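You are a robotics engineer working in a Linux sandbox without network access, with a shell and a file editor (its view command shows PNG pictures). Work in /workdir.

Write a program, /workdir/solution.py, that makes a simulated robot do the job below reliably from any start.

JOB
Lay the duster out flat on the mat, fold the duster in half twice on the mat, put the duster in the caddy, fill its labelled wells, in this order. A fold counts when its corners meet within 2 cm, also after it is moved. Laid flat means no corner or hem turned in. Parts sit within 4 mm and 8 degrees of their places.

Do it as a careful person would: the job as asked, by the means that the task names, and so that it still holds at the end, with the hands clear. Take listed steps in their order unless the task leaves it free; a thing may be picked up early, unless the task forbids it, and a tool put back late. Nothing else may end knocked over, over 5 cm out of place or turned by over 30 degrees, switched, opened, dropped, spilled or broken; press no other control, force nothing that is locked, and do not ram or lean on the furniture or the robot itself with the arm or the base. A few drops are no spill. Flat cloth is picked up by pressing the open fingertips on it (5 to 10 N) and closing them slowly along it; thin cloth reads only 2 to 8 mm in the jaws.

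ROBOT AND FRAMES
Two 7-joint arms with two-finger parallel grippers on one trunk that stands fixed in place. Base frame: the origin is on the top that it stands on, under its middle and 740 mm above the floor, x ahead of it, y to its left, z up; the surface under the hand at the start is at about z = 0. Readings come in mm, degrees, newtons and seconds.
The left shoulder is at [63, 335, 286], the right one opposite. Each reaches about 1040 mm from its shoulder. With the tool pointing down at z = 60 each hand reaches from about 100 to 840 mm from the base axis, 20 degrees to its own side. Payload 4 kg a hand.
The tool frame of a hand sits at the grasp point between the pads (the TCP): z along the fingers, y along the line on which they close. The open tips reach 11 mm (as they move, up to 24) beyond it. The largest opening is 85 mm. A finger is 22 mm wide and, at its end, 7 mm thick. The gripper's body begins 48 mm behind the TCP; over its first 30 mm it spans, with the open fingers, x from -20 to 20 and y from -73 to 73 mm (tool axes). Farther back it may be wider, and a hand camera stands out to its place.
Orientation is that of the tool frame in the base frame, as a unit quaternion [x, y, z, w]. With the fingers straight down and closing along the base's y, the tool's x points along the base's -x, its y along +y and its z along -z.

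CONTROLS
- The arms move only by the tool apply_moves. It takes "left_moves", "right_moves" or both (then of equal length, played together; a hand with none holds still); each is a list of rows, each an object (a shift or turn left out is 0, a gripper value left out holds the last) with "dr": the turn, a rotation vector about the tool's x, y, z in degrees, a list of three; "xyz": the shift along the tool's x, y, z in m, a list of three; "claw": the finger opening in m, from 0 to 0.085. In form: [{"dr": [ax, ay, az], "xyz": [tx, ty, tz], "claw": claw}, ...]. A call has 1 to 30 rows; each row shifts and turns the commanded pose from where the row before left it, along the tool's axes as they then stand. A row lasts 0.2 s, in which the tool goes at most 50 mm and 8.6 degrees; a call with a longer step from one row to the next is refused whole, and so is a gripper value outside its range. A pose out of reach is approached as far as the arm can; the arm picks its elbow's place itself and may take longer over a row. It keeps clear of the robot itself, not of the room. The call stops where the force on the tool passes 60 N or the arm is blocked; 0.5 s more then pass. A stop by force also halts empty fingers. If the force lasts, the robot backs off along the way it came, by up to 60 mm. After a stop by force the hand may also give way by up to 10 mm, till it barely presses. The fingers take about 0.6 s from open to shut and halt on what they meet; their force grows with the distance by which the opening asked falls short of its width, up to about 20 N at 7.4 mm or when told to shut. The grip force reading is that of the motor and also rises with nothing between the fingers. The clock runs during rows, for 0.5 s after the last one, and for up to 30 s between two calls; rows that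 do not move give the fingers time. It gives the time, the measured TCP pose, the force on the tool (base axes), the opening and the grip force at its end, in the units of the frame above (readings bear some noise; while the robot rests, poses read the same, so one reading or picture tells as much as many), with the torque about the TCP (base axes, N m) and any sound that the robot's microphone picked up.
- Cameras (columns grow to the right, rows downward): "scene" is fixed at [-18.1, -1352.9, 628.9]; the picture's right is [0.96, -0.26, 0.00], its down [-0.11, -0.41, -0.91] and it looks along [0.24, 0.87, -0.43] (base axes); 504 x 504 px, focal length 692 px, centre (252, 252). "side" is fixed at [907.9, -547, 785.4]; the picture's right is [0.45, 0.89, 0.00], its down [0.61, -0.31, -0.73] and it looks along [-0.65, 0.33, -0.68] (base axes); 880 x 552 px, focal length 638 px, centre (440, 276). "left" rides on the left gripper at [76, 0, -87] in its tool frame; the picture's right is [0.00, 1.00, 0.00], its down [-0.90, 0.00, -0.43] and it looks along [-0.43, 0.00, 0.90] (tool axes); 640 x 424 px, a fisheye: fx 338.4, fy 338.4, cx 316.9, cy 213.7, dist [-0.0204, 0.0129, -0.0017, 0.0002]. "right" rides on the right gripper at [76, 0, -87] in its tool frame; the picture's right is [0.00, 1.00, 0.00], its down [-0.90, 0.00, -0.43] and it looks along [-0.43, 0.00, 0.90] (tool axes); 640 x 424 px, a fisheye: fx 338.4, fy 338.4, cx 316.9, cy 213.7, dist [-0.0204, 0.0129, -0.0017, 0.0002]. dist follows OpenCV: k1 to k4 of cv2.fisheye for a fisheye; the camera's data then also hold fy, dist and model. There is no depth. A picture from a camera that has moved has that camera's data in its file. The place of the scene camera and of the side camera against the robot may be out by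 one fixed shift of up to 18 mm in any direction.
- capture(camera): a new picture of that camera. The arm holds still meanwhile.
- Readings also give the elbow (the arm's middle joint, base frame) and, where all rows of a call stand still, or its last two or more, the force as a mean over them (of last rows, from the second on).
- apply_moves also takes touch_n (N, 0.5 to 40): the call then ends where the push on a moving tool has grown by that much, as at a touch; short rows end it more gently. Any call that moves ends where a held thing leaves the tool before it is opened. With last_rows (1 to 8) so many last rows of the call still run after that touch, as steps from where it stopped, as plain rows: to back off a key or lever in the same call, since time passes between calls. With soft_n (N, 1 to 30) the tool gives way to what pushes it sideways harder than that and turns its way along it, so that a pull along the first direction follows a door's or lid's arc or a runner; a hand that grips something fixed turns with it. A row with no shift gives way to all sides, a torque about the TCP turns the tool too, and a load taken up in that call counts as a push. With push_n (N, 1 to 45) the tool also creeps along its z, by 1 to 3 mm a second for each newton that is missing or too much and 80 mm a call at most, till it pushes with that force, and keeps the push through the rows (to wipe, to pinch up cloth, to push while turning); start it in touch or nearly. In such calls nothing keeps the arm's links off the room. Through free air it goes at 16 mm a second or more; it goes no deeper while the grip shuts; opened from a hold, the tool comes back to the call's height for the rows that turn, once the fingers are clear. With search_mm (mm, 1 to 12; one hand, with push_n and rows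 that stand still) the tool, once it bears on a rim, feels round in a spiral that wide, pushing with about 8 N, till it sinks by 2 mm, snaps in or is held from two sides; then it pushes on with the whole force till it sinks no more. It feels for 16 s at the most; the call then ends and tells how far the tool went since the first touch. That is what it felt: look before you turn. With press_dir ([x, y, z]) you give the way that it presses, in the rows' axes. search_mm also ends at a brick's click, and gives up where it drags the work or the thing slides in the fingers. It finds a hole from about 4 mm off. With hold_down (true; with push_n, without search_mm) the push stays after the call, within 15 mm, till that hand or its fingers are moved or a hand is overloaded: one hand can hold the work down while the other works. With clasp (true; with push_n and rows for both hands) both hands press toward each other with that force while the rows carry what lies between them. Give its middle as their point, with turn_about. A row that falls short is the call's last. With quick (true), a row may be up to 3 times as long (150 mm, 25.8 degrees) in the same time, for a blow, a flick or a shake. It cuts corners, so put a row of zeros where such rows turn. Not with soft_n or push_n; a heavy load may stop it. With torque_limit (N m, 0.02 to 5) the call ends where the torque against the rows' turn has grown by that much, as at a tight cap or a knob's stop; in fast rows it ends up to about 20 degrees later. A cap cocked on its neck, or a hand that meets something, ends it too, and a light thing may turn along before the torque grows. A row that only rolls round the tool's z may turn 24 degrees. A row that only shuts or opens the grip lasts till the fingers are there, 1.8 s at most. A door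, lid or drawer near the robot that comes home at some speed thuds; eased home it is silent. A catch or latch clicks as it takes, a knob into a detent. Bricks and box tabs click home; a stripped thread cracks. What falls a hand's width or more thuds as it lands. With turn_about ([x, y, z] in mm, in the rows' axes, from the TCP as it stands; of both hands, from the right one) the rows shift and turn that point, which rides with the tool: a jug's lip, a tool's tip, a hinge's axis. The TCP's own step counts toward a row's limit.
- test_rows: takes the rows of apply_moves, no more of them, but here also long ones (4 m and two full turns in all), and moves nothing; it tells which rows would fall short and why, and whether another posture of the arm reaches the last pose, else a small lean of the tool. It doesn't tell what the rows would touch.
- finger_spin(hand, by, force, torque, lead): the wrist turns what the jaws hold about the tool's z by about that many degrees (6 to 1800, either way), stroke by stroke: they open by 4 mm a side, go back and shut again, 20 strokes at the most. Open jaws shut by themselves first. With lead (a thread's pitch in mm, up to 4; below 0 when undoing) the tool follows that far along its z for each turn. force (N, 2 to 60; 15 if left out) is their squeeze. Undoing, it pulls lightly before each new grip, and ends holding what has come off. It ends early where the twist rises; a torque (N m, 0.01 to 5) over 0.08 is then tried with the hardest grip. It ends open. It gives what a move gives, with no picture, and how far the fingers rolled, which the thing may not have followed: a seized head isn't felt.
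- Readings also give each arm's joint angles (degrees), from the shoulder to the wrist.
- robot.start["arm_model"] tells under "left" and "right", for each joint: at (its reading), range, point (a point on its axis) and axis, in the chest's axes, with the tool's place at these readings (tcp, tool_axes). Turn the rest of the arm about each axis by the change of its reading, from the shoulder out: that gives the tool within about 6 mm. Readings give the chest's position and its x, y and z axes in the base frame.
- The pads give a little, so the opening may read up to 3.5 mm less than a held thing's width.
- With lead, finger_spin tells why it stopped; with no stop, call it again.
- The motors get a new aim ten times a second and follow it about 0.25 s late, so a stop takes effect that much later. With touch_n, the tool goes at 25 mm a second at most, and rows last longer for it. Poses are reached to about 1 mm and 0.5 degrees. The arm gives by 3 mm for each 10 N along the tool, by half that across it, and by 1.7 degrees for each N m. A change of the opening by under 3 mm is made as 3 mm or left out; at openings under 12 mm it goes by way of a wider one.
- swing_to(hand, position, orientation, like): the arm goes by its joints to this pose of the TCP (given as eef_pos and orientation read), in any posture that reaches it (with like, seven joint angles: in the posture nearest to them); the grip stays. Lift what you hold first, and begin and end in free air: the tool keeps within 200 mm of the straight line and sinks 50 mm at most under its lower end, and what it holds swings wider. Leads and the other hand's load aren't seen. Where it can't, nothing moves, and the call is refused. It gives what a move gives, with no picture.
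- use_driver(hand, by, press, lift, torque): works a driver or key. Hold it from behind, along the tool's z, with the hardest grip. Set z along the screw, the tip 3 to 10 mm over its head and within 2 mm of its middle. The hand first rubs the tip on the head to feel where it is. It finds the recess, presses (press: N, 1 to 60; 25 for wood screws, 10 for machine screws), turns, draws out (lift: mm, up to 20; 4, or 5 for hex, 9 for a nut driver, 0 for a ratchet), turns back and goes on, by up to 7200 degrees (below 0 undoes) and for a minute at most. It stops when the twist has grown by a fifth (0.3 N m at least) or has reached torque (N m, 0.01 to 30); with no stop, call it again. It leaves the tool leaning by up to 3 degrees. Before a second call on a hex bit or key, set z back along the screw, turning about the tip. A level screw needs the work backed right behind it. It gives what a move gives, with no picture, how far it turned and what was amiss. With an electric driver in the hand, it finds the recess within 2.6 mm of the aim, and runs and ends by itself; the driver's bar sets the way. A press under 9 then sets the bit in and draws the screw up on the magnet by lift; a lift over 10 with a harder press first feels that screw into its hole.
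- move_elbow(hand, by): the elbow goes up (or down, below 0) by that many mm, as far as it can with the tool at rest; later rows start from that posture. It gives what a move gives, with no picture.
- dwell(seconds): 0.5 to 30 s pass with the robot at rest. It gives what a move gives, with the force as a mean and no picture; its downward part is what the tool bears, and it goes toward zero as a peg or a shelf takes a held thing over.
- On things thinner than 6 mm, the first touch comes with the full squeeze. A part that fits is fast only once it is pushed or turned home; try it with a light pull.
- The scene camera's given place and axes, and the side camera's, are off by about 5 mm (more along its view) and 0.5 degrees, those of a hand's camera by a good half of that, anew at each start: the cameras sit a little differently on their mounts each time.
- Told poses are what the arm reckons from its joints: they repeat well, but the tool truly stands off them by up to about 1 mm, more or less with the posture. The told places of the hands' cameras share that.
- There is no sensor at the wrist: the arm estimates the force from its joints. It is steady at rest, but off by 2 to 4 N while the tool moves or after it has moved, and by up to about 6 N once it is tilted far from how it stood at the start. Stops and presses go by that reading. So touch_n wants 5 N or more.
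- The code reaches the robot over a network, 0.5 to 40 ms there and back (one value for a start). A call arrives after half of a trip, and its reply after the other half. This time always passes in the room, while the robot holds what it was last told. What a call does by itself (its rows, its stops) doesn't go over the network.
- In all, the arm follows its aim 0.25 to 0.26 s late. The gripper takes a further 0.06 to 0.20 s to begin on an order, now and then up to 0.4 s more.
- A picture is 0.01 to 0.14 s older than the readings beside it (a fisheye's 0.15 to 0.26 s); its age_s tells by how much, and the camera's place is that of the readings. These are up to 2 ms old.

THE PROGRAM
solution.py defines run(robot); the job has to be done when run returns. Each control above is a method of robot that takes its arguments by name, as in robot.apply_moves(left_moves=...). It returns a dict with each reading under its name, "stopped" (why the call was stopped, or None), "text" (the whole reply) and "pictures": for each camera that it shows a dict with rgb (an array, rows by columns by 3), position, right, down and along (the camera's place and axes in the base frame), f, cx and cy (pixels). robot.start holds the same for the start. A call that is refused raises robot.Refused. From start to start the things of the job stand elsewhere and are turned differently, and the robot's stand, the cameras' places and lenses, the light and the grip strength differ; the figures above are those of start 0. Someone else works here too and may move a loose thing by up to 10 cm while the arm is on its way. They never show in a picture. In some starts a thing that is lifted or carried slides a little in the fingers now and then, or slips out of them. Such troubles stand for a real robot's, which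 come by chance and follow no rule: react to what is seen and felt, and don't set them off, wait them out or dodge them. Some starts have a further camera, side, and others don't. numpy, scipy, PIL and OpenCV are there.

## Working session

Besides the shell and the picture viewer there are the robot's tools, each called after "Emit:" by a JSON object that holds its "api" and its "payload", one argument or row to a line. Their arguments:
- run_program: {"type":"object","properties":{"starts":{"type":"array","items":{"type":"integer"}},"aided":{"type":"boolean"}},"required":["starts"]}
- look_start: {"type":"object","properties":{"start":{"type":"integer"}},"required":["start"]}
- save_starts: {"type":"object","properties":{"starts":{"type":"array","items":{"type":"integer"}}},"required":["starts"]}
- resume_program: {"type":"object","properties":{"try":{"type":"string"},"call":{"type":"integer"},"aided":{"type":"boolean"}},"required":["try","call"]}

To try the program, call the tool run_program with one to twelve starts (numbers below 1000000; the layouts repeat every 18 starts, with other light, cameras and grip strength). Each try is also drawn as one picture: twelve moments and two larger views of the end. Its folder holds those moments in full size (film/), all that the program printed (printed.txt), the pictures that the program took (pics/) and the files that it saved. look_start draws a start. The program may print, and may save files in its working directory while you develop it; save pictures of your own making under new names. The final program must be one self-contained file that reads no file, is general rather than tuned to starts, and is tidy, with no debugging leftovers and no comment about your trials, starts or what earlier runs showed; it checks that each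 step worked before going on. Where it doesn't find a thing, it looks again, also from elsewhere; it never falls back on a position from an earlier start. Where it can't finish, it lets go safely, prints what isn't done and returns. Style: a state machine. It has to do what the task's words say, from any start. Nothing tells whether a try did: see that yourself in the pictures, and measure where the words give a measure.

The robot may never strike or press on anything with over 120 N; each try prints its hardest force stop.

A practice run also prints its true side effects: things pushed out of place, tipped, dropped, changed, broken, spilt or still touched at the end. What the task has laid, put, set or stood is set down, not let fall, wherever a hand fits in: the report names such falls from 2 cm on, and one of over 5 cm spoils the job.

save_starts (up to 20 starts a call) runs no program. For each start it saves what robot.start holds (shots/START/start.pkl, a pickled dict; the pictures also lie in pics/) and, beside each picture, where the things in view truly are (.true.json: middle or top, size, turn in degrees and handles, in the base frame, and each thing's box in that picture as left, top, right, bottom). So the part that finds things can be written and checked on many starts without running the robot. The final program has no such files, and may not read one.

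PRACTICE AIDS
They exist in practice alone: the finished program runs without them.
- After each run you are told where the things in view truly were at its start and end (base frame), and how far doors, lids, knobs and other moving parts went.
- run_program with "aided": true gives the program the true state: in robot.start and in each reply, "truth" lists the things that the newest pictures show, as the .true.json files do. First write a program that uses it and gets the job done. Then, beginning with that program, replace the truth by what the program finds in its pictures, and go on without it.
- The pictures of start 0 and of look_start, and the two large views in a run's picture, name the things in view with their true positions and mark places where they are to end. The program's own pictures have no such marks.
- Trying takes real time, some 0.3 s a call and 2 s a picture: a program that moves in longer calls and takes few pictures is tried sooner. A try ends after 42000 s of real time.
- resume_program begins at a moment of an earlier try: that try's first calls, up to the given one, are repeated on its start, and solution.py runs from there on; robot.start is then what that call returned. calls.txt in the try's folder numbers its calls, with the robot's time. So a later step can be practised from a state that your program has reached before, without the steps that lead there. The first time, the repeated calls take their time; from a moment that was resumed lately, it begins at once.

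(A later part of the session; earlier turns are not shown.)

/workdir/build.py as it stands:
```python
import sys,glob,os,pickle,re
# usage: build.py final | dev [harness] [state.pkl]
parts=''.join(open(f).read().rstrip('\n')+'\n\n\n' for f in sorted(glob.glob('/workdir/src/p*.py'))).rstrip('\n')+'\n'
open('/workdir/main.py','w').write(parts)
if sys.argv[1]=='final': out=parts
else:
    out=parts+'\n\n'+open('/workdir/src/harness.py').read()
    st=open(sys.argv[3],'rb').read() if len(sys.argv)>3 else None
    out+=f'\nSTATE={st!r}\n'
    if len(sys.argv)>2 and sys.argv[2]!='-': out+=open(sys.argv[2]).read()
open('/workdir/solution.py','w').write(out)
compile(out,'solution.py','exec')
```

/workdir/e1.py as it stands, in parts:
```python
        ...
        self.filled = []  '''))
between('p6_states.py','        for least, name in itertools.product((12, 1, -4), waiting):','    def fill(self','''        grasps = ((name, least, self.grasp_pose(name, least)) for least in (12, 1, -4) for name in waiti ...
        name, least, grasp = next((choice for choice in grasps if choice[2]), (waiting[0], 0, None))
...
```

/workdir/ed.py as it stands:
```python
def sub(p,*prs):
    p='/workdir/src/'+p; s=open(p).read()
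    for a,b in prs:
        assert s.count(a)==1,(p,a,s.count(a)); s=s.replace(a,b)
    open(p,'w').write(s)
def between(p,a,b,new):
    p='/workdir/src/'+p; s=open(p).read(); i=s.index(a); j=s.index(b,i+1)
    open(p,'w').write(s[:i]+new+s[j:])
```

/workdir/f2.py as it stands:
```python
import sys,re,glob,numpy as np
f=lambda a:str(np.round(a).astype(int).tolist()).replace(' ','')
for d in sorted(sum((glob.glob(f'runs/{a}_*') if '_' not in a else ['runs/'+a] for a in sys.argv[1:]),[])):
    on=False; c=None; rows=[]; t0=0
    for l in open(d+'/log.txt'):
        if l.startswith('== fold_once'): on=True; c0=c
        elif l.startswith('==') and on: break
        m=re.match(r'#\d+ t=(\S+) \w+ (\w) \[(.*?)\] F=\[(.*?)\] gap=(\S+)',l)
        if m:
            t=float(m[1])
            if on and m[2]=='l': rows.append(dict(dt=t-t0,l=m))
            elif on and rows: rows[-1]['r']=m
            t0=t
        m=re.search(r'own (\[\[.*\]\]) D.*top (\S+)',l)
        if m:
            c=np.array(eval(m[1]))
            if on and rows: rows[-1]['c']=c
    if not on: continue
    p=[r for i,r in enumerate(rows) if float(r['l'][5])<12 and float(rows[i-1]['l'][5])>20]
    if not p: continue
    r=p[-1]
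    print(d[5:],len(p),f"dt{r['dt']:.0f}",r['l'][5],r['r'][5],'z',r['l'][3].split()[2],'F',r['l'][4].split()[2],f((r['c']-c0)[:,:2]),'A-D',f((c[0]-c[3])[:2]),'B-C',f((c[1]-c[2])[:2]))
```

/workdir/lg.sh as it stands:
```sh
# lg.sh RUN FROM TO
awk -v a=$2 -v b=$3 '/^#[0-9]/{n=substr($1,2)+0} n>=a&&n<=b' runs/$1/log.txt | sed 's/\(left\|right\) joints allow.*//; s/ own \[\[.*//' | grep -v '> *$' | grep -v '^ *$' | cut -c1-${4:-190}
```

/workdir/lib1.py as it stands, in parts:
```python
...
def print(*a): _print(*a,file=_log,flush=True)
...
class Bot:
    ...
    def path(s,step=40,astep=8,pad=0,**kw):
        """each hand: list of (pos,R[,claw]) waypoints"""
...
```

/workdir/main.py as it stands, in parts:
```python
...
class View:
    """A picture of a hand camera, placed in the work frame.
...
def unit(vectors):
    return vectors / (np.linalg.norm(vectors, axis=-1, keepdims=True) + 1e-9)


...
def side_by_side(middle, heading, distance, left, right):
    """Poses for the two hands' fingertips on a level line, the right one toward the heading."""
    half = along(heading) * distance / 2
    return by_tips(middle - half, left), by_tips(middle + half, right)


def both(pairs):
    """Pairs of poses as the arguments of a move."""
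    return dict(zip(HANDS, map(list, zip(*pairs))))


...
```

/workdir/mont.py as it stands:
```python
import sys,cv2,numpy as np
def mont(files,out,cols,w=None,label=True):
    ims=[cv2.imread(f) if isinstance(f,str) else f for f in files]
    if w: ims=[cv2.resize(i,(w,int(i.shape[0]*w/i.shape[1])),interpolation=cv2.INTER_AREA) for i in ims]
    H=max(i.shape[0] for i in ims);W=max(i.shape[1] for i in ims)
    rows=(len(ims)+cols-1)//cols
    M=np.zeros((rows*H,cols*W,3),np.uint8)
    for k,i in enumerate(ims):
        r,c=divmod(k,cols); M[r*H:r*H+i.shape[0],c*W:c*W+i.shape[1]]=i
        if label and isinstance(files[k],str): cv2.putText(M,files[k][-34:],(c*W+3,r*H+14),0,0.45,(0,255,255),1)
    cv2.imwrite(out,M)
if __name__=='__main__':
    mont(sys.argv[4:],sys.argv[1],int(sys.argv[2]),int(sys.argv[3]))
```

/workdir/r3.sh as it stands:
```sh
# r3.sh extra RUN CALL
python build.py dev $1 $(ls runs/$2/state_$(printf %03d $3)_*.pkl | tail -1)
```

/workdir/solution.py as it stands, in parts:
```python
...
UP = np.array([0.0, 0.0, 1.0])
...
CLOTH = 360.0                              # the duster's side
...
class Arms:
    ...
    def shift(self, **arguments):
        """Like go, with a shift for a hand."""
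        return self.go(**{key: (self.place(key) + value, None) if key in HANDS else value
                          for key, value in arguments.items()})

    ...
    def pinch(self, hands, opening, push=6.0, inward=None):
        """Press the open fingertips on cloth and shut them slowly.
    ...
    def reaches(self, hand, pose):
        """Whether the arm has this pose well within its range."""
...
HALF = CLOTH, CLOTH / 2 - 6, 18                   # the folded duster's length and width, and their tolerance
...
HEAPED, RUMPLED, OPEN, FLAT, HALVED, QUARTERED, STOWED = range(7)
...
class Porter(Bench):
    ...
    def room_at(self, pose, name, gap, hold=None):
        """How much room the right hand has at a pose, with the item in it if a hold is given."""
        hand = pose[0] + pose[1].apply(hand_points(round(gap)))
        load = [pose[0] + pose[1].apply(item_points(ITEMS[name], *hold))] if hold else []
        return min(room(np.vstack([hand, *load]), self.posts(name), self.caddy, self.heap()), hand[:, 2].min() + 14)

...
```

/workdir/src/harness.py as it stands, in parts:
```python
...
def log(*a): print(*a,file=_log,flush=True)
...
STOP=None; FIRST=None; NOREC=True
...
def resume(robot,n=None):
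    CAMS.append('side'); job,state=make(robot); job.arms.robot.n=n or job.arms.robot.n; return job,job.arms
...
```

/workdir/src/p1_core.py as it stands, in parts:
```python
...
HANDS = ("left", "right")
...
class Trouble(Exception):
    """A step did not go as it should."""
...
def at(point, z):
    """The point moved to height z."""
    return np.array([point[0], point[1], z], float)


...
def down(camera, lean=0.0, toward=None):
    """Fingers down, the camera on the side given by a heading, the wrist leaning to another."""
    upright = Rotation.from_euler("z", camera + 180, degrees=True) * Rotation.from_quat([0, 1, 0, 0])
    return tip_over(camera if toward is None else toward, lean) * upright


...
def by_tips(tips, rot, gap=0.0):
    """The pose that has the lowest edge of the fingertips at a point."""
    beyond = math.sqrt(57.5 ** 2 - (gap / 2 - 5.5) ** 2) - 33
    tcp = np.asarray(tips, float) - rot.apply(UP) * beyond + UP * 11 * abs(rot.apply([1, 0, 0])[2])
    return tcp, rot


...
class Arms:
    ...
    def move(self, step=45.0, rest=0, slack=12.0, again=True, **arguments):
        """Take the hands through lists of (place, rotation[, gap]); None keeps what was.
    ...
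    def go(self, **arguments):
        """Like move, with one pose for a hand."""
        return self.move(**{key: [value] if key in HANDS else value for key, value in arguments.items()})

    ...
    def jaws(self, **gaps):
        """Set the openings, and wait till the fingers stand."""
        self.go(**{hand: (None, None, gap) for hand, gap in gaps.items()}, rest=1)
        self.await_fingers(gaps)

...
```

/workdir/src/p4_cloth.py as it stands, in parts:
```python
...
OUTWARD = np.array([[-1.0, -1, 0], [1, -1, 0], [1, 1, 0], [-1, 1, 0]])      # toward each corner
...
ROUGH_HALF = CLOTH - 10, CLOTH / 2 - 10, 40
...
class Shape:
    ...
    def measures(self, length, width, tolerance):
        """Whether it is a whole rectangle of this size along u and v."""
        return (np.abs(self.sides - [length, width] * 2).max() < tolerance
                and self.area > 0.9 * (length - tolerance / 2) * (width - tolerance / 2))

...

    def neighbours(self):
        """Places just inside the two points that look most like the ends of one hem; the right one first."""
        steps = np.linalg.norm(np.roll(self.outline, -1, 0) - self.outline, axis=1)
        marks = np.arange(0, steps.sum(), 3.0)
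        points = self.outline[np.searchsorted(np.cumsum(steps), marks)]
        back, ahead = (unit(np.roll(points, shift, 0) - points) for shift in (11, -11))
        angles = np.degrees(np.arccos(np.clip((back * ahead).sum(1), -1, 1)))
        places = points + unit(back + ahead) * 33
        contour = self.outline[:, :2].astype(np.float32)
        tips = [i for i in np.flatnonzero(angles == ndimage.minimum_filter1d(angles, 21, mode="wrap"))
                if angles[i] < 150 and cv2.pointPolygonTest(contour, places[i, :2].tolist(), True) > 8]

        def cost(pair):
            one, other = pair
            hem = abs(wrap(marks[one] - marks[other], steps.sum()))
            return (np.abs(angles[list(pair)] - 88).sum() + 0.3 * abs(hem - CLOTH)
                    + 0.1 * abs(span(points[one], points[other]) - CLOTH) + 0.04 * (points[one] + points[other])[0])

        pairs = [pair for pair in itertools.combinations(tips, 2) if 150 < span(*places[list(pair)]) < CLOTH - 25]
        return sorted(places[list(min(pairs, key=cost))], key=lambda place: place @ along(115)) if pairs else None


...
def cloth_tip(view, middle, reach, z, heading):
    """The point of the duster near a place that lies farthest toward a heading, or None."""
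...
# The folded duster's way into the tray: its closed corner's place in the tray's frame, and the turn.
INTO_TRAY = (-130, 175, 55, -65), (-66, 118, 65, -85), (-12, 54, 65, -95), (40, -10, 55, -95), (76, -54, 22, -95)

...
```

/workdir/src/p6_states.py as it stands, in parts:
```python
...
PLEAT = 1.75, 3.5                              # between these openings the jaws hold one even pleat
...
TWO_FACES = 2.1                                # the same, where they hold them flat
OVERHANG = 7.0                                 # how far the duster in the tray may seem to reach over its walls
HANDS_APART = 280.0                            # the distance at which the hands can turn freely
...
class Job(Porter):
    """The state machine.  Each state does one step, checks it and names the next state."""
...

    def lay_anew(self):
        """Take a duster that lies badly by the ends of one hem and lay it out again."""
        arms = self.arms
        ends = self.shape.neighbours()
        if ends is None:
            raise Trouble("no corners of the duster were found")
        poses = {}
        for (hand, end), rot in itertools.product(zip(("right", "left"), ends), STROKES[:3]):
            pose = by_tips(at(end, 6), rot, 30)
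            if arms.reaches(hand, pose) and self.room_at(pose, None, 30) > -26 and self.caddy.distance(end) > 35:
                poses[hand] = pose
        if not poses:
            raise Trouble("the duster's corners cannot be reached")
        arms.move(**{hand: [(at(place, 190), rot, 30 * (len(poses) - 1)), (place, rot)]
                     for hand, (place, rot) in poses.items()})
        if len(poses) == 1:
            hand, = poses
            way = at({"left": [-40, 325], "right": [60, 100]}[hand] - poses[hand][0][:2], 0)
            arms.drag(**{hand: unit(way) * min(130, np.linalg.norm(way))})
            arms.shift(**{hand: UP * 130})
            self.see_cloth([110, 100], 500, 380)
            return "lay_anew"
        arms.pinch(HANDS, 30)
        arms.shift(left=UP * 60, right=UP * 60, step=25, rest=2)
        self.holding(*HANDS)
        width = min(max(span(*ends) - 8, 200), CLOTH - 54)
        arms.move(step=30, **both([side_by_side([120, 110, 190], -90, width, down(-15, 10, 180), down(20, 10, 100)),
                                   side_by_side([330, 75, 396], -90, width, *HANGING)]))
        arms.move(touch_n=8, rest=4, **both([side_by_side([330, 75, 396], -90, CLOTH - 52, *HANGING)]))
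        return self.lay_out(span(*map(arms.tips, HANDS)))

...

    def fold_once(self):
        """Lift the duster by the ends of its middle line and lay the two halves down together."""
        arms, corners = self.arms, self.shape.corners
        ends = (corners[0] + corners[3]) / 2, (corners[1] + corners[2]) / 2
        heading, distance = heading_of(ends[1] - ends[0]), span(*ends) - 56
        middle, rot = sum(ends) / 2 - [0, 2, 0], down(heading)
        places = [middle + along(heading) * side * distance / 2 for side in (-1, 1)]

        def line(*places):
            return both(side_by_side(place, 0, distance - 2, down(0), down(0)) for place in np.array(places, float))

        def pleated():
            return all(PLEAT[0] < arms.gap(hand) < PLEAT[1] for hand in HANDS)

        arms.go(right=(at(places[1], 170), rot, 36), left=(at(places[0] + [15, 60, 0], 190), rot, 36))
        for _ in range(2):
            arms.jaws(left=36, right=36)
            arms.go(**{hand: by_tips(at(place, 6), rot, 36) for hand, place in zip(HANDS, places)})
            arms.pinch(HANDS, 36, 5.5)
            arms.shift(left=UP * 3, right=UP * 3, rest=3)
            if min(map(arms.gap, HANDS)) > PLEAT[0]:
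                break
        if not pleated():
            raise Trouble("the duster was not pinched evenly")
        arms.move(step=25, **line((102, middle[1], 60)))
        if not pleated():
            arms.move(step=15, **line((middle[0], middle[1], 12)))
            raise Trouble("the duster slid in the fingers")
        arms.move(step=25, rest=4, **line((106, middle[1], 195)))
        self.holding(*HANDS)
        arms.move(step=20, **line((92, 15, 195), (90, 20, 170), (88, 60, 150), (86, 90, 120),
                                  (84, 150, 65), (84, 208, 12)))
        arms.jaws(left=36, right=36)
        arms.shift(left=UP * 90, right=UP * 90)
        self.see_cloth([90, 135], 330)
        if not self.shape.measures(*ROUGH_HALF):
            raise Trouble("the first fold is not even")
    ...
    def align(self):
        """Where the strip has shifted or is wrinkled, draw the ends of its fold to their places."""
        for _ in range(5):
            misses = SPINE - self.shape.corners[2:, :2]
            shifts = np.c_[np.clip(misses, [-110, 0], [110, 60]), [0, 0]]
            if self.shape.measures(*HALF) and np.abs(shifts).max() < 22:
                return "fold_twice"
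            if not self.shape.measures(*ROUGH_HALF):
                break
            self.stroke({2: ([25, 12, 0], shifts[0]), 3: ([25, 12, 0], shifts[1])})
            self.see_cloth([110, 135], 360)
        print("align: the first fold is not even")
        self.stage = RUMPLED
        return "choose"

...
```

```bash
cd /workdir && cat > x6.py <<'E'
@guarded
def run(robot):
    job,arms=resume(robot,110); R=arms.robot
    def snap():
        for c in('left','right','scene'): R.capture(camera=c)
    def line(*places): return both(side_by_side(p,0,298,down(0),down(0)) for p in np.array(places,float))
    snap(); arms.move(step=25,**line((102,44,60))); snap(); arms.move(step=25,rest=4,**line((106,44,195))); snap()
E
sh r3.sh x6.py 161_start76 105
```

```text
(no output)
```

Emit:
{"api": "resume_program", "payload": {
  "try": "161_start76",
  "call": 110,
  "aided": true
}}

```text
start 76: the program ran to its end; ended at 235 s after 11 calls; force stops 0; side effects: duster is still touched; picture: runs/162_start76/film.png
truly, at the start (base frame, mm): duster middle [393.0, -526.0, 17.0], its own corners [[247.0, -512.0, 12.0], [364.0, -676.0, 5.0], [498.0, -587.0, 5.0], [402.0, -381.0, 5.0]], 34% lying open; mat top [110.0, -103.0, 2.0], turned 45.0 degrees; caddy top [391.0, -525.0, 4.0], turned 34.0 degrees; caddy middle [423.0, -503.0, 13.0], turned -56.0 degrees; tool oil dropper middle [174.0, -436.0, 54.0], turned -32.0 degrees; polish tin middle [396.0, -254.0, 23.0], turned 71.0 degrees; grease stick middle [266.0, -404.0, 40.0], turned 110.0 degrees; round brush middle [287.0, -322.0, 53.0], turned -50.0 degrees; deep twenty-four socket middle [585.0, -682.0, 33.0], turned -57.0 degrees; short thirty-two socket middle [524.0, -744.0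, 19.0], turned 151.0 degrees; spark plug socket middle [641.0, -623.0, 32.0], turned -66.0 degrees; tall socket extension middle [639.0, -740.0, 63.0], turned -75.0 degrees; deep eighteen socket middle [576.0, -797.0, 33.0], turned 165.0 degrees; drive adaptor middle [705.0, -565.0, 20.0], turned -58.0 degrees; deep twenty-seven socket middle [699.0, -679.0, 33.0], turned -60.0 degrees
truly, at the end (base frame, mm): duster middle [213.0, -148.0, 118.0], its own corners [[70.0, -8.0, 66.0], [326.0, -251.0, 30.0], [355.0, -269.0, 33.0], [95.0, -21.0, 24.0]], 11% lying open; mat top [110.0, -103.0, 2.0], turned 45.0 degrees; caddy top [391.0, -525.0, 4.0], turned 34.0 degrees; caddy middle [423.0, -503.0, 13.0], turned -56.0 degrees; tool oil dropper middle [594.0, -143.0, 54.0], turned -62.0 degrees; polish tin middle [714.0, -330.0, 23.0], turned 72.0 degrees; grease stick middle [646.0, -194.0, 40.0], turned 125.0 degrees; round brush middle [696.0, -244.0, 53.0], turned -64.0 degrees
```

```bash
cd /workdir && grep capture runs/162_start76/log.txt | cut -c1-130; python mont.py a.png 3 560 $(ls runs/162_start76/pics/*_left.png | tail -3) $(ls runs/162_start76/pics/*_right.png | tail -3)
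```

```text
#111 capture left own [[-111, -104, 4], [250, -120, 1], [260, 206, 1], [-100, 207, 3]] D 484/484 open 0.91 top 18.0
#112 capture right own [[-111, -104, 4], [250, -120, 1], [260, 206, 1], [-100, 207, 3]] D 484/484 open 0.91 top 18.0
#113 capture scene own [[-111, -104, 4], [250, -120, 1], [260, 206, 1], [-100, 207, 3]] D 484/484 open 0.91 top 18.0
#115 capture left own [[-96, -74, 3], [263, -93, 1], [282, 186, 1], [-77, 187, 3]] D 459/459 open 0.77 top 73.0
#116 capture right own [[-96, -74, 3], [263, -93, 1], [282, 186, 1], [-77, 187, 3]] D 459/459 open 0.77 top 73.0
#117 capture scene own [[-96, -74, 3], [263, -93, 1], [282, 186, 1], [-77, 187, 3]] D 459/459 open 0.77 top 73.0
#119 capture left own [[-96, 35, 66], [257, 47, 30], [290, 54, 32], [-69, 43, 24]] D 387/388 open 0.11 top 208.0
#120 capture right own [[-96, 37, 66], [257, 47, 30], [290, 55, 33], [-69, 46, 24]] D 387/388 open 0.11 top 208.0
#121 capture scene own [[-96, 38, 66], [257, 48, 30], [290, 55, 33], [-69, 47, 24]] D 386/388 open 0.11 top 208.0
```

View /workdir/a.png

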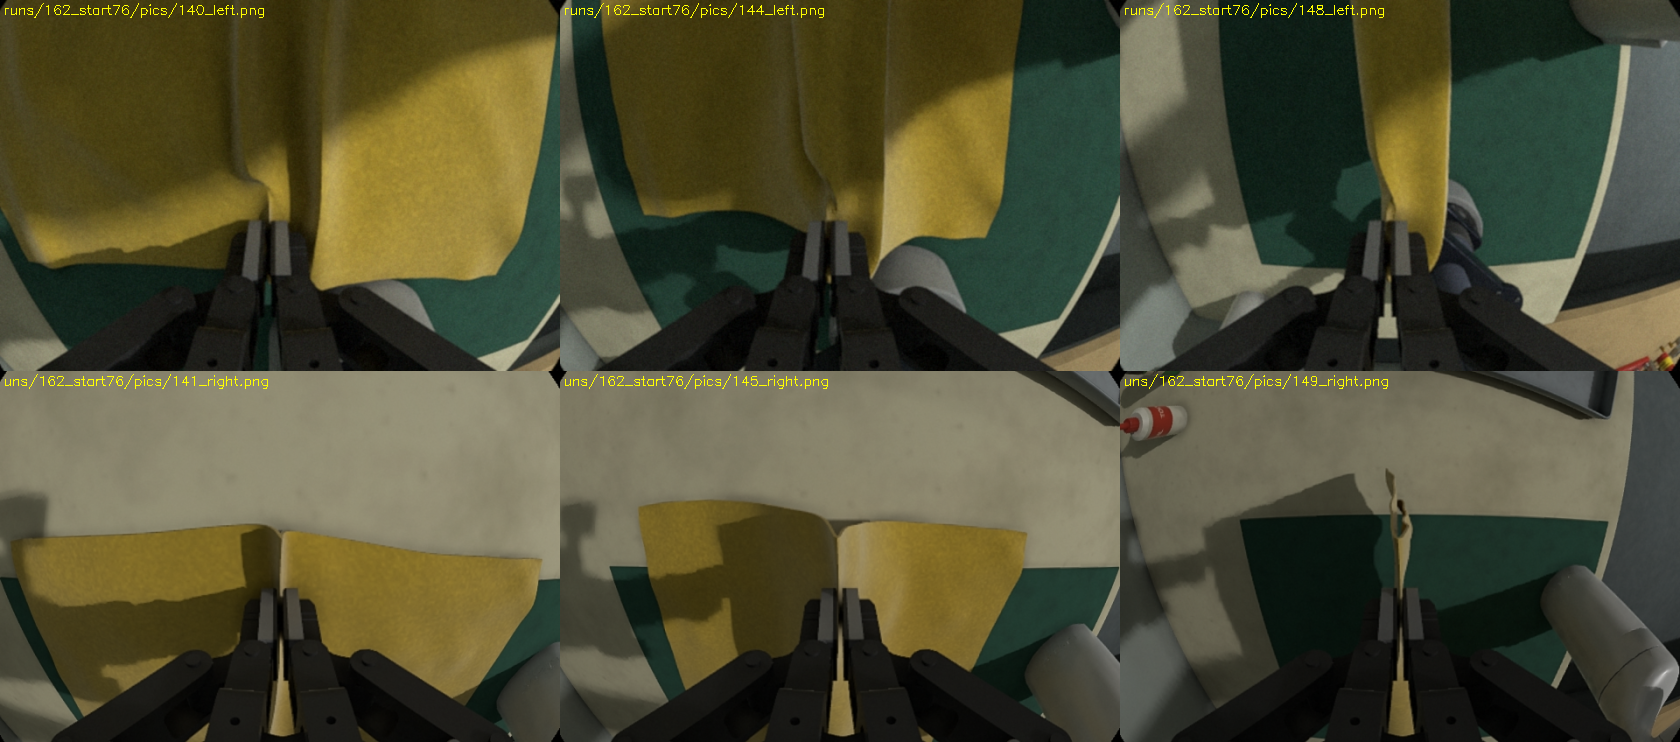

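```bash
cd /workdir && cat > f6.py <<'E'
exec(open('f2.py').read().split("    p=[r")[0]+'''
    p=[r for r in rows if 70<float(r['l'][3].split()[2])<95 and float(r['l'][5])<12 and 'c' in r]
    if not p: continue
    k=p[-1]['c']; vl=float(p[-1]['l'][3].split()[1]); vr=float(p[-1]['r'][3].split()[1])
    print(d[5:].replace('start',''),'mid',f([(k[0,1]+k[3,1])/2-vl,(k[1,1]+k[2,1])/2-vr]),'wid',f([k[3,1]-k[0,1],k[2,1]-k[1,1]]),'shear',f([k[0,0]-k[3,0],k[1,0]-k[2,0]]),'A-D',f((c[0]-c[3])[:2]),'B-C',f((c[1]-c[2])[:2]))
''')
E
python f6.py 141 143 144 145 146 147 148 149 150 151 161 2>&1 | head -70
```

```text
151_45 mid [-1,0] wid [271,283] shear [-12,-11] A-D [-10,-7] B-C [-10,-6]
151_46 mid [-4,0] wid [272,285] shear [-2,-2] A-D [-8,-9] B-C [-7,-9]
151_47 mid [-1,2] wid [273,283] shear [-2,-1] A-D [-8,-5] B-C [-7,-8]
151_48 mid [-4,-1] wid [278,285] shear [-4,-3] A-D [-8,-7] B-C [-8,-8]
151_49 mid [-3,0] wid [271,283] shear [-3,-4] A-D [-10,-9] B-C [-7,-7]
151_50 mid [-1,0] wid [274,280] shear [-5,-6] A-D [-8,-8] B-C [-8,-10]
151_51 mid [1,0] wid [277,282] shear [-7,-10] A-D [-8,-6] B-C [-10,-8]
151_52 mid [-2,1] wid [271,284] shear [-6,-6] A-D [-7,-10] B-C [-8,-9]
151_53 mid [-2,2] wid [271,284] shear [-3,0] A-D [-7,-9] B-C [-6,-8]
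151_54 mid [-2,0] wid [272,284] shear [-3,-4] A-D [-6,-6] B-C [-4,-7]
151_55 mid [-1,4] wid [270,280] shear [-2,-4] A-D [-2,-8] B-C [-22,-10]
151_56 mid [-2,1] wid [275,282] shear [-2,-2] A-D [-5,-12] B-C [-6,-8]
161_66 mid [-2,-1] wid [268,281] shear [1,1] A-D [-5,-8] B-C [-6,-10]
161_67 mid [-2,0] wid [269,280] shear [-5,-3] A-D [-8,-8] B-C [-6,-11]
161_68 mid [-4,1] wid [272,279] shear [-3,-2] A-D [-7,-10] B-C [-6,-9]
161_69 mid [1,2] wid [280,282] shear [-4,-3] A-D [-10,0] B-C [-9,-7]
161_70 mid [-2,2] wid [273,277] shear [-5,-4] A-D [-6,-8] B-C [-8,-10]
161_71 mid [-1,2] wid [272,280] shear [-2,-4] A-D [-2,-6] B-C [-6,-6]
161_72 mid [-4,0] wid [269,281] shear [-3,-5] A-D [-10,-18] B-C [-8,-11]
161_73 mid [-1,-1] wid [271,279] shear [-4,-4] A-D [-7,-7] B-C [-5,-9]
161_74 mid [-2,0] wid [273,281] shear [-4,-3] A-D [-7,-10] B-C [-6,-8]
161_75 mid [-2,0] wid [268,279] shear [-5,-5] A-D [-8,-9] B-C [-9,-8]
161_76 mid [14,4] wid [260,277] shear [-17,-18] A-D [-27,36] B-C [-29,-8]
161_77 mid [-1,0] wid [274,280] shear [-4,-7] A-D [-6,-7] B-C [-8,-7]
```

```bash
cd /workdir && python f2.py 13? 14? 2>/dev/null | awk '{printf "%s:%s ", substr($1,1,3) substr($1,10), $3} END{print ""}'; grep -A4 "^#109 " runs/161_start76/log.txt | cut -c1-420; grep -h -B2 -A6 "== fold_once" runs/161_start77/log.txt | head -1 | cut -c1-100; n=$(grep -m1 "== fold_once" runs/161_start77/log.txt | awk '{print $5+4}'); grep -A3 "^#$n " runs/161_start77/log.txt | cut -c1-420
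```

```text
#109 t=229.9 ap l [-70.1  43.6  27.6] F=[0.1 0.9 5.5] gap=2.7 J=[ 73  36 -16 124  24  23 -63] 
#109 t=229.9 ap r [228.1  43.6  27.6] F=[0.6 0.9 4.2] gap=2.3 J=[ 18  31  -4 141  15   9 -82] 
     > left joints allow a turn about the tool's z of: [30.0, -100.0] right joints allow a turn about the tool's z of: [190.0, -330.0]
      own [[-109, -106, 3], [252, -117, 1], [261, 207, 1], [-100, 207, 4]] D 485/485 open 0.9 top 16.0
#110 t=231.2 ap l [-70.5  44.1  28.6] F=[-0.6 -0.  -0.5] gap=2.7 J=[ 73  36 -16 124  24  23 -63] 
#110 t=231.2 ap r [228.   43.6  29.4] F=[-0.5  1.2  0.9] gap=2.3 J=[ 18  30  -5 141  15   9 -82] 
#89 capture right own [[-94, -134, 6], [260, -130, 1], [263, 228, 1], [-97, 221, 4]] D 508/508 open 
#93 t=178.6 ap l [-67.2  43.6  28. ] F=[ 1.3 -1.1  4.8] gap=2.6 J=[ 77  36 -10 124  17  21 -57] 
#93 t=178.6 ap r [229.2  47.9  27.4] F=[2.5 0.6 7.2] gap=1.9 J=[ 18  31  -5 140  14   9 -80] 
     > left joints allow a turn about the tool's z of: [40.0, -100.0] right joints allow a turn about the tool's z of: [190.0, -320.0]
      own [[-98, -117, 6], [262, -112, 1], [263, 212, 1], [-98, 204, 4]] D 488/489 open 0.92 top 20.0
#94 t=179.9 ap l [-67.5  44.4  28.3] F=[ 0.4 -1.1  0.7] gap=2.6 J=[ 77  36 -10 124  17  22 -57] 
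```

```bash
cd /workdir && for r in $(seq 126 150); do python f2.py $r 2>/dev/null; done | awk '{printf "%s:%s:%s ", substr($1,1,3) "_" substr($1,10), $3,$4} END{print ""}'; diff <(grep -A18 "def pinch" keep/src_151/p1_core.py) <(grep -A18 "def pinch" src/p1_core.py); ls keep
```

```text
140_12:dt8:2.4 140_13:dt13:2.8 140_14:dt4:2.4 140_3:dt8:3.2 140_4:dt4:2.5 140_8:dt13:2.6 141_0:dt8:3.5 141_1:dt4:2.3 141_10:dt4:2.3 141_11:dt8:2.9 141_15:dt13:2.1 141_16:dt3:2.3 141_17:dt8:4.5 141_2:dt4:2.4 141_5:dt4:1.9 141_6:dt3:2.3 141_7:dt4:2.4 141_9:dt4:2.0 143_0:dt3:2.5 143_14:dt5:2.4 143_19:dt9:2.4 143_21:dt14:2.4 143_22:dt14:2.0 143_23:dt10:3.0 143_28:dt13:2.8 143_29:dt3:2.3 143_33:dt5:2.3 143_34:dt8:2.7 143_35:dt13:2.4 143_9:dt14:2.4 144_0:dt5:2.5 144_29:dt8:4.0 144_34:dt4:2.3 144_36:dt13:2.7 144_42:dt9:2.4 144_43:dt13:2.0 144_44:dt4:2.3 144_9:dt14:2.0 
076_start1
p5_old.py
src_082
src_094
src_099
src_122
src_129
src_136
src_139
src_141
src_144
src_151
src_158
```

```bash
cd /workdir && cp -r src keep/src_161 && python - <<'E'
from ed import *
sub('p4_cloth.py',("(76, -54, 22, -95)","(71, -58, 22, -95)"),
('''    def neighbours(self):
        """Places just inside the two points that look most like the ends of one hem; the right one first."""
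''','''    def hems_span(self):
        """How far the strip's two hems reach along it together; more than its length where they do not match."""
        hems = self.outline[self.outline[:, 1] < self.middle[1] - 25]
        return np.ptp(hems @ unit(self.corners[2] - self.corners[3]))

    def neighbours(self):
        """Places just inside the two points that look most like the ends of one hem; the right one first."""
        if self.measures(*ROUGH_HALF):
            return [self.corners[i] - OUTWARD[i] * [26, 32, 0] for i in (1, 0)]
'''))
sub('p6_states.py',("OVERHANG = 7.0  ","OVERHANG = 18.0 "),
('''    def fold_once(self):
''','''    def midway(self):
        """The v halfway between the two corners beside the left hand, as its camera shows them."""
        view = View(self.arms.robot.capture(camera="left")["pictures"]["left"], self.arms.frame, white=self.white)
        tips = [cloth_tip(view, self.arms.tips("left") + [-28, side * 150, 0], 70, 4, side * 115) for side in (-1, 1)]
        return np.mean([math.nan if tip is None else tip[1] for tip in tips])

    def fold_once(self):
'''),
('''        arms.go(right=(at(places[1], 170), rot, 36), left=(at(places[0] + [15, 60, 0], 190), rot, 36))
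        for _ in range(2):
            arms.jaws(left=36, right=36)
            arms.go(**{hand: by_tips(at(place, 6), rot, 36) for hand, place in zip(HANDS, places)})
''','''        def over_ends(height):
            return {hand: by_tips(at(place, height), rot, 36) for hand, place in zip(HANDS, places)}

        arms.go(right=(at(places[1], 170), rot, 36), left=(at(places[0] + [15, 60, 0], 190), rot, 36))
        arms.go(**over_ends(60), rest=1)
        midway = self.midway()
        for _ in range(2):
            arms.jaws(left=36, right=36)
            arms.go(**over_ends(6))
'''),
('''        arms.move(step=25, **line((102, middle[1], 60)))
        if not pleated():
            arms.move(step=15, **line((middle[0], middle[1], 12)))
            raise Trouble("the duster slid in the fingers")
''','''        arms.move(step=25, rest=1, **line((102, middle[1], 60)))
        if not pleated() or abs(self.midway() - midway + 3) > 7:
            arms.move(step=15, **line((middle[0], middle[1], 12)))
            raise Trouble("the duster does not rise evenly")
'''))
E
cat > x7.py <<'E'
FIRST='lay_anew'; STOP='fold_twice'; NOREC=False
E
sh r3.sh x7.py 161_start76 119; for s in 66 67 68 69 70 71 72 73; do grep -H -m1 "== align" runs/161_start$s/log.txt | cut -c1-60; done
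```

```text
runs/161_start66/log.txt:== align after call 97 rt=590 cpu=9
runs/161_start67/log.txt:== align after call 106 rt=633 cpu=
runs/161_start68/log.txt:== align after call 122 rt=610 cpu=
runs/161_start69/log.txt:== align after call 118 rt=749 cpu=
runs/161_start70/log.txt:== align after call 102 rt=547 cpu=
runs/161_start71/log.txt:== align after call 101 rt=606 cpu=
runs/161_start72/log.txt:== align after call 101 rt=571 cpu=
runs/161_start73/log.txt:== align after call 101 rt=622 cpu=
```

Emit:
{"api": "resume_program", "payload": {
  "try": "161_start76",
  "call": 119,
  "aided": true
}}

```text
start 76: the program ran to its end; ended at 292 s after 20 calls; force stops 0; side effects: none; picture: runs/163_start76/film.png
truly, at the start (base frame, mm): duster middle [393.0, -526.0, 17.0], its own corners [[247.0, -512.0, 12.0], [364.0, -676.0, 5.0], [498.0, -587.0, 5.0], [402.0, -381.0, 5.0]], 34% lying open; mat top [110.0, -103.0, 2.0], turned 45.0 degrees; caddy top [391.0, -525.0, 4.0], turned 34.0 degrees; caddy middle [423.0, -503.0, 13.0], turned -56.0 degrees; tool oil dropper middle [174.0, -436.0, 54.0], turned -32.0 degrees; polish tin middle [396.0, -254.0, 23.0], turned 71.0 degrees; grease stick middle [266.0, -404.0, 40.0], turned 110.0 degrees; round brush middle [287.0, -322.0, 53.0], turned -50.0 degrees; deep twenty-four socket middle [585.0, -682.0, 33.0], turned -57.0 degrees; short thirty-two socket middle [524.0, -744.0, 19.0], turned 151.0 degrees; spark plug socket middle [641.0, -623.0, 32.0], turned -66.0 degrees; tall socket extension middle [639.0, -740.0, 63.0], turned -75.0 degrees; deep eighteen socket middle [576.0, -797.0, 33.0], turned 165.0 degrees; drive adaptor middle [705.0, -565.0, 20.0], turned -58.0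 degrees; deep twenty-seven socket middle [699.0, -679.0, 33.0], turned -60.0 degrees
truly, at the end (base frame, mm): duster middle [259.0, -69.0, 5.0], its own corners [[75.0, 6.0, 5.0], [304.0, -236.0, 3.0], [334.0, -255.0, 1.0], [71.0, -17.0, 3.0]], 54% lying open; mat top [110.0, -103.0, 2.0], turned 45.0 degrees; caddy top [391.0, -525.0, 4.0], turned 34.0 degrees; caddy middle [423.0, -503.0, 13.0], turned -56.0 degrees; tool oil dropper middle [594.0, -143.0, 54.0], turned -62.0 degrees; polish tin middle [714.0, -330.0, 23.0], turned 72.0 degrees; grease stick middle [646.0, -194.0, 40.0], turned 125.0 degrees; round brush middle [696.0, -244.0, 53.0], turned -64.0 degrees
lay_anew: a move was stopped: stopped in row 3 (right hand): the held thing left the tool; the commanded pose is now the measured one
The job is done.
```

```bash
cd /workdir && cat > lh.sh <<'E'
# lh.sh RUN FROM TO : short log with cloth truth
awk -v a=$2 -v b=$3 '/^#[0-9]/{n=substr($1,2)+0} n>=a&&n<=b' runs/$1/log.txt | sed 's/\(left\|right\) joints allow.*//; s/ J=\[[^]]*\]//; s/ F=\[[^]]*\]//; s/, /,/g; s/ t=[0-9.]*//; s/  */ /g' | grep -v '> *$' | grep -v 'lying\|standing\| sw ' | cut -c1-${4:-150}
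E
sh lh.sh 163_start76 120 132; grep '^==\|^!!' runs/163_start76/log.txt
```

```text
#120 ap l [-67. 76.7 29.3] gap=29.6 
#120 ap r [239.3 82. 29.4] gap=30.0 
 own [[-119,82,5],[240,43,4],[269,51,1],[-93,45,3]] D 389/389 open 0.56 top 26.0
#121 ap l [-66.3 76.4 29.3] gap=1.5 
#121 ap r [239.8 82.4 28.3] gap=1.5 
 own [[-112,78,3],[240,52,5],[267,57,1],[-86,35,3]] D 380/380 open 0.54 top 24.0
#122 ap l [-66.6 77.4 68.7] gap=1.5 stopped in row 3 (right hand): the held thing left the tool; the commanded pose is now the measured one
#122 ap r [239.6 82.7 67.6] gap=0.0 stopped in row 3 (right hand): the held thing left the tool; the commanded pose is now the measured one
 own [[-110,67,31],[232,44,3],[266,51,1],[-88,34,3]] D 376/377 open 0.53 top 51.0
!! TROUBLE a move was stopped: stopped in row 3 (right hand): the held thing left the tool; the commanded pose is now the measured one
== recover after call 122 rt=111 cpu=1
#123 ap l [-66.6 77.4 68.6] gap=23.6 
#123 ap r [239.5 82.4 67.6] gap=22.0 
 own [[-102,52,5],[231,43,3],[266,51,1],[-88,33,3]] D 368/368 open 0.54 top 26.0
#124 ap l [-66.8 76.8 184.9] gap=23.9 
#124 ap r [239.1 82.2 185.1] gap=22.0 
#125 ap l [-73.3 270.1 300.5] gap=85.1 
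#125 ap r [374.6 222.5 279.4] gap=85.1 
#126 capture right own [[-102,52,5],[231,43,3],[266,51,1],[-88,33,3]] D 368/368 open 0.54 top 26.0
 true caddy [504.2 -61.5 13. ] tilt 0
 true tool oil dropper [370.5 314. 54. ] tilt 0
 true polish tin [587.6 266.6 23. ] tilt 0
 true grease stick [443.4 314.7 40. ] tilt 0
 true round brush [514.1 314.7 53. ] tilt 0
#127 ap r [216.9 4.6 366.6] gap=85.1 
#128 capture right own [[-102,52,5],[231,43,3],[266,51,1],[-88,33,3]] D 368/368 open 0.54 top 26.0
#129 ap r [380.7 -15.3 263.8] gap=85.1 
#130 capture right own [[-102,52,5],[231,43,3],[266,51,1],[-88,33,3]] D 368/368 open 0.54 top 26.0
#131 ap l [-73.3 269.8 300.1] gap=85.1 
#131 ap r [275.4 -24.8 398.5] gap=85.1 
#132 capture right own [[-102,52,5],[231,43,3],[266,51,1],[-88,33,3]] D 368/368 open 0.54 top 26.0
== lay_anew after call 119 rt=60 cpu=0
!! TROUBLE a move was stopped: stopped in row 3 (right hand): the held thing left the tool; the commanded pose is now the measured one
== recover after call 122 rt=111 cpu=1
== align after call 136 rt=134 cpu=4
== fold_twice after call 136 rt=134 cpu=4
== end rt=136
```

```bash
cd /workdir && python - <<'E'
from ed import *
sub('p6_states.py',
('''        for _ in range(2):
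            arms.jaws(left=36, right=36)
            arms.go(**over_ends(6))
            arms.pinch(HANDS, 36, 5.5)
            arms.shift(left=UP * 3, right=UP * 3, rest=3)
            if min(map(arms.gap, HANDS)) > PLEAT[0]:
                break
''','''        self.pinch_pleats(over_ends(6))
'''),
('''    def lay_anew(self):
''','''    def pinch_pleats(self, poses):
        """Pinch a pleat with each hand at its pose; once more where one is thin."""
        arms = self.arms
        for _ in range(2):
            arms.jaws(left=36, right=36)
            arms.go(**poses)
            arms.pinch(HANDS, 36, 5.5)
            arms.shift(left=UP * 3, right=UP * 3, rest=3)
            if min(map(arms.gap, HANDS)) > PLEAT[0]:
                return

    def lay_anew(self):
'''),
("""            pose = by_tips(at(end, 6), rot, 30)
            if arms.reaches(hand, pose) and self.room_at(pose, None, 30) > -26""","""            pose = by_tips(at(end, 7), rot, 36)
            if arms.reaches(hand, pose) and self.room_at(pose, None, 36) > -26"""),
("""[(at(place, 190), rot, 30 * (len(poses) - 1)), (place, rot)]""","""[(at(place, 190), rot, 36 * (len(poses) - 1)), (place, rot)]"""),
("""        arms.pinch(HANDS, 30)
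""","""        self.pinch_pleats(poses)
"""),
("""            if self.shape.measures(*HALF) and np.abs(shifts).max() < 22:
                return "fold_twice"
            if not self.shape.measures(*ROUGH_HALF):
                break
""","""            if not self.shape.measures(*ROUGH_HALF) or self.shape.hems_span() > CLOTH + 18:
                break
            if self.shape.measures(*HALF) and np.abs(shifts).max() < 22:
                return "fold_twice"
"""))
E
cat > x7.py <<'E'
# redo the first fold once or twice
STOP='fold_twice'; NOREC=False
_al=Job.align; _n=[0]
def _align(self):
    _n[0]+=1
    if _n[0]<=2: self.stage=RUMPLED; return 'choose'
    return _al(self)
Job.align=_align
E
sh r3.sh x7.py 161_start76 119; sed -i "s/^STOP='fold_twice'; NOREC=False/&; FIRST='align'/" solution.py
```

```text
(no output)
```

Emit:
{"api": "resume_program", "payload": {
  "try": "161_start76",
  "call": 119,
  "aided": true
}}

```text
start 76: the program ran to its end; ended at 599 s after 154 calls; force stops 0; side effects: duster is still touched; picture: runs/164_start76/film.png
truly, at the start (base frame, mm): duster middle [393.0, -526.0, 17.0], its own corners [[247.0, -512.0, 12.0], [364.0, -676.0, 5.0], [498.0, -587.0, 5.0], [402.0, -381.0, 5.0]], 34% lying open; mat top [110.0, -103.0, 2.0], turned 45.0 degrees; caddy top [391.0, -525.0, 4.0], turned 34.0 degrees; caddy middle [423.0, -503.0, 13.0], turned -56.0 degrees; tool oil dropper middle [174.0, -436.0, 54.0], turned -32.0 degrees; polish tin middle [396.0, -254.0, 23.0], turned 71.0 degrees; grease stick middle [266.0, -404.0, 40.0], turned 110.0 degrees; round brush middle [287.0, -322.0, 53.0], turned -50.0 degrees; deep twenty-four socket middle [585.0, -682.0, 33.0], turned -57.0 degrees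; short thirty-two socket middle [524.0, -744.0, 19.0], turned 151.0 degrees; spark plug socket middle [641.0, -623.0, 32.0], turned -66.0 degrees; tall socket extension middle [639.0, -740.0, 63.0], turned -75.0 degrees; deep eighteen socket middle [576.0, -797.0, 33.0], turned 165.0 degrees; drive adaptor middle [705.0, -565.0, 20.0], turned -58.0 degrees; deep twenty-seven socket middle [699.0, -679.0, 33.0], turned -60.0 degrees
truly, at the end (base frame, mm): duster middle [198.0, 41.0, 8.0], its own corners [[360.0, 180.0, 2.0], [148.0, -105.0, 3.0], [136.0, -146.0, 3.0], [345.0, 139.0, 1.0]], 38% lying open; mat top [110.0, -103.0, 2.0], turned 45.0 degrees; caddy top [391.0, -525.0, 4.0], turned 34.0 degrees; caddy middle [423.0, -503.0, 13.0], turned -56.0 degrees; tool oil dropper middle [594.0, -143.0, 54.0], turned -62.0 degrees; polish tin middle [714.0, -330.0, 23.0], turned 72.0 degrees; grease stick middle [646.0, -194.0, 40.0], turned 125.0 degrees; round brush middle [696.0, -244.0, 53.0], turned -64.0 degrees
lay_anew: a move was stopped: stopped in row 5 (left hand): the arm was blocked; the commanded pose is now the measured one
lay_anew: the duster does not lie open
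lay_anew: a move was stopped: stopped in row 2 (right hand): the held thing left the tool; the commanded pose is now the measured one
lay_anew: the right hand has no cloth
lay_anew: the duster does not lie open
Not done: lay the duster flat, fold it once, fold it again, put it in the caddy, put the oil in its well, put the polish in its well, put the grease in its well, put the brush in its well.
```

```bash
cd /workdir && sh lh.sh 164_start76 121 136 | grep -v 'ap l' ; grep '^==\|^!!\|cloth_tip' runs/164_start76/log.txt
```

```text
#121 ap r [239. 82.2 30.5] gap=36.5 
 own [[-120,81,5],[240,43,4],[268,50,1],[-93,45,3]] D 389/389 open 0.56 top 26.0
#122 ap r [239.8 82.9 29.2] gap=36.5 
 own [[-120,81,5],[240,43,5],[269,51,1],[-93,45,3]] D 389/389 open 0.56 top 26.0
#123 ap r [239.6 83.1 29. ] gap=3.4 
 own [[-115,73,18],[238,57,5],[267,64,11],[-88,61,3]] D 383/383 open 0.47 top 27.0
#124 ap r [239.6 82.7 30.2] gap=3.4 
 own [[-116,74,19],[236,57,6],[267,66,16],[-88,62,3]] D 383/383 open 0.47 top 27.0
#125 ap r [239.9 82.4 90.8] gap=3.0 
 own [[-115,88,79],[234,56,62],[269,64,50],[-88,70,51]] D 385/386 open 0.36 top 84.0
#126 ap r [327.7 -65.7 421.4] gap=3.0 
 own [[287,231,383],[334,-89,407],[354,-84,370],[315,202,379]] D 323/324 open 0.14 top 422.0
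#127 ap r [326.3 -67.5 421.6] gap=3.0 
 own [[288,235,385],[332,-91,409],[351,-87,369],[316,206,381]] D 329/330 open 0.14 top 423.0
#128 ap r [325.6 -71.3 421.8] gap=2.7 stopped in row 5 (left hand): the arm was blocked; the commanded pose is now the measured one
 own [[286,222,384],[331,-95,408],[354,-85,368],[313,193,381]] D 320/321 open 0.13 top 423.0
#129 ap r [326.9 -65.8 421.9] gap=2.7 
 own [[288,231,385],[332,-89,408],[355,-82,369],[315,202,382]] D 323/323 open 0.14 top 423.0
!! TROUBLE a move was stopped: stopped in row 5 (left hand): the arm was blocked; the commanded pose is now the measured one
== recover after call 129 rt=98 cpu=1
#130 ap r [-4.5 47. 37.3] gap=2.7 
 own [[-52,293,24],[-11,25,23],[30,33,16],[-40,253,5]] D 273/273 open 0.28 top 46.0
#131 ap r [-4.5 46.7 37.5] gap=24.7 
 own [[-60,289,7],[-16,16,21],[24,38,24],[-37,243,3]] D 276/277 open 0.28 top 44.0
#132 ap r [ -4. 46.5 184.9] gap=24.7 
 own [[-59,289,6],[-18,16,43],[25,23,15],[-35,248,2]] D 279/279 open 0.29 top 48.0
#134 ap r [375. 222.2 279.7] gap=85.1 
#135 capture right own [[-59,289,6],[-18,16,43],[25,23,15],[-35,248,2]] D 279/279 open 0.29 top 48.0
 true caddy [504.2 -61.5 13. ] tilt 0
 true tool oil dropper [370.5 314. 54. ] tilt 0
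 true polish tin [587.6 266.6 23. ] tilt 0
 true grease stick [443.4 314.7 40. ] tilt 0
 true round brush [514.1 314.7 53. ] tilt 0
#136 ap r [216.2 4.5 366.6] gap=85.1 
== align after call 119 rt=1 cpu=0
== lay_anew after call 119 rt=1 cpu=0
!! TROUBLE a move was stopped: stopped in row 5 (left hand): the arm was blocked; the commanded pose is now the measured one
== recover after call 129 rt=98 cpu=1
== lay_anew after call 145 rt=152 cpu=4
!! TROUBLE the duster does not lie open
== recover after call 160 rt=344 cpu=4
== lay_anew after call 174 rt=432 cpu=8
== lay_anew after call 179 rt=477 cpu=8
!! TROUBLE a move was stopped: stopped in row 2 (right hand): the held thing left the tool; the commanded pose is now the measured one
== recover after call 189 rt=664 cpu=8
== lay_anew after call 203 rt=736 cpu=12
!! TROUBLE the right hand has no cloth
== recover after call 213 rt=831 cpu=12
== lay_anew after call 228 rt=853 cpu=15
!! TROUBLE the duster does not lie open
== recover after call 246 rt=995 cpu=16
== lay_anew after call 260 rt=1014 cpu=19
== lay_anew after call 266 rt=1033 cpu=19
== end rt=1059
```

```bash
cd /workdir && cat > f7.py <<'E'
import glob,re,collections,os
V=collections.Counter(); T=collections.defaultdict(list)
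for a in range(120,165):
  for d in glob.glob(f'runs/{a}_*'):
    if not os.path.exists(d+'/log.txt'): continue
    st=None; first=None; seen=set()
    for l in open(d+'/log.txt'):
        if l.startswith('=='):
            st=l.split()[1]; first=first or st
            if first!='survey': break
            if st=='lay_anew': T['->anew'].append(d[5:].replace('start','')); break
            if st not in seen: V[st]+=1; seen.add(st)
        elif l.startswith('!!') and st in('spread','fold_once','fold_twice','put_in','smooth','align'):
            T[st+' '+re.sub(r'a move was stopped: stopped in row \d+ ','',l[11:].strip())[:42]].append(d[5:].replace('start',''))
print(dict(V))
for k in sorted(T): print(k,sorted(set(T[k])))
E
python f7.py; for d in runs/152_*; do echo $d $(sort $d/printed.txt | uniq -c | sort -rn | head -3 | cut -c5-70 | tr '\n' ';'); done
```

```text
{'survey': 94, 'park': 93, 'spread': 68, 'smooth': 67, 'fold_once': 67, 'fold_twice': 65, 'put_in': 47, 'fill': 58, 'check': 36, 'end': 69, 'recover': 72, 'align': 47}
->anew ['141_0', '143_29', '143_34', '143_35', '143_9', '144_35', '144_36', '156_65', '161_75', '161_76']
fold_once the duster slid in the fingers ['156_1016', '156_1021', '156_62', '156_64', '156_65']
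fold_once the duster was not pinched evenly ['156_1016']
fold_once the first fold is not even ['143_9']
fold_twice (left hand): the held thing left the tool; ['140_14', '141_9']
fold_twice a move fell short of its pose ['140_14', '140_3', '141_1', '141_10', '141_11', '141_15', '141_16', '141_17', '141_5', '141_9', '143_35']
fold_twice the second fold is not even ['143_34', '143_35', '161_76']
fold_twice the strip's hanging corner was not caught ['141_0']
put_in the duster does not lie folded in the tray ['143_29', '144_36', '161_75']
put_in the right hand has no cloth ['161_75']
spread (left hand): the held thing left the tool; ['141_2', '141_7', '143_34', '144_35']
spread the duster does not lie open ['144_35']
spread the right hand has no cloth ['144_35']
runs/152_start1011 1 park: a move was stopped: stopped in row 20 (right hand): the ; 1 The job is done.;
runs/152_start1012 1 park: the polish is not in the hand; 1 The job is done.;
runs/152_start1013 1 The job is done.;
runs/152_start1014 1 The job is done.;
runs/152_start1015 1 The job is done.;
runs/152_start1016 1 park: a move was stopped: stopped in row 15 (right hand): the ; 1 The job is done.;
runs/152_start1018 5 recover: a move fell short of its pose; 1 park: the polish is not in the hand; 1 park: a move fell short of its pose;
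runs/152_start1021 5 lay_anew: the duster's corners cannot be reached; 1 fold_once: the duster slid in the fingers; 1 Not done: lay the duster flat, fold it once, fold it again, pu;
runs/152_start1023 1 fill: the polish is not in the hand; 1 The job is done.;
runs/152_start1025 1 The job is done.;
```

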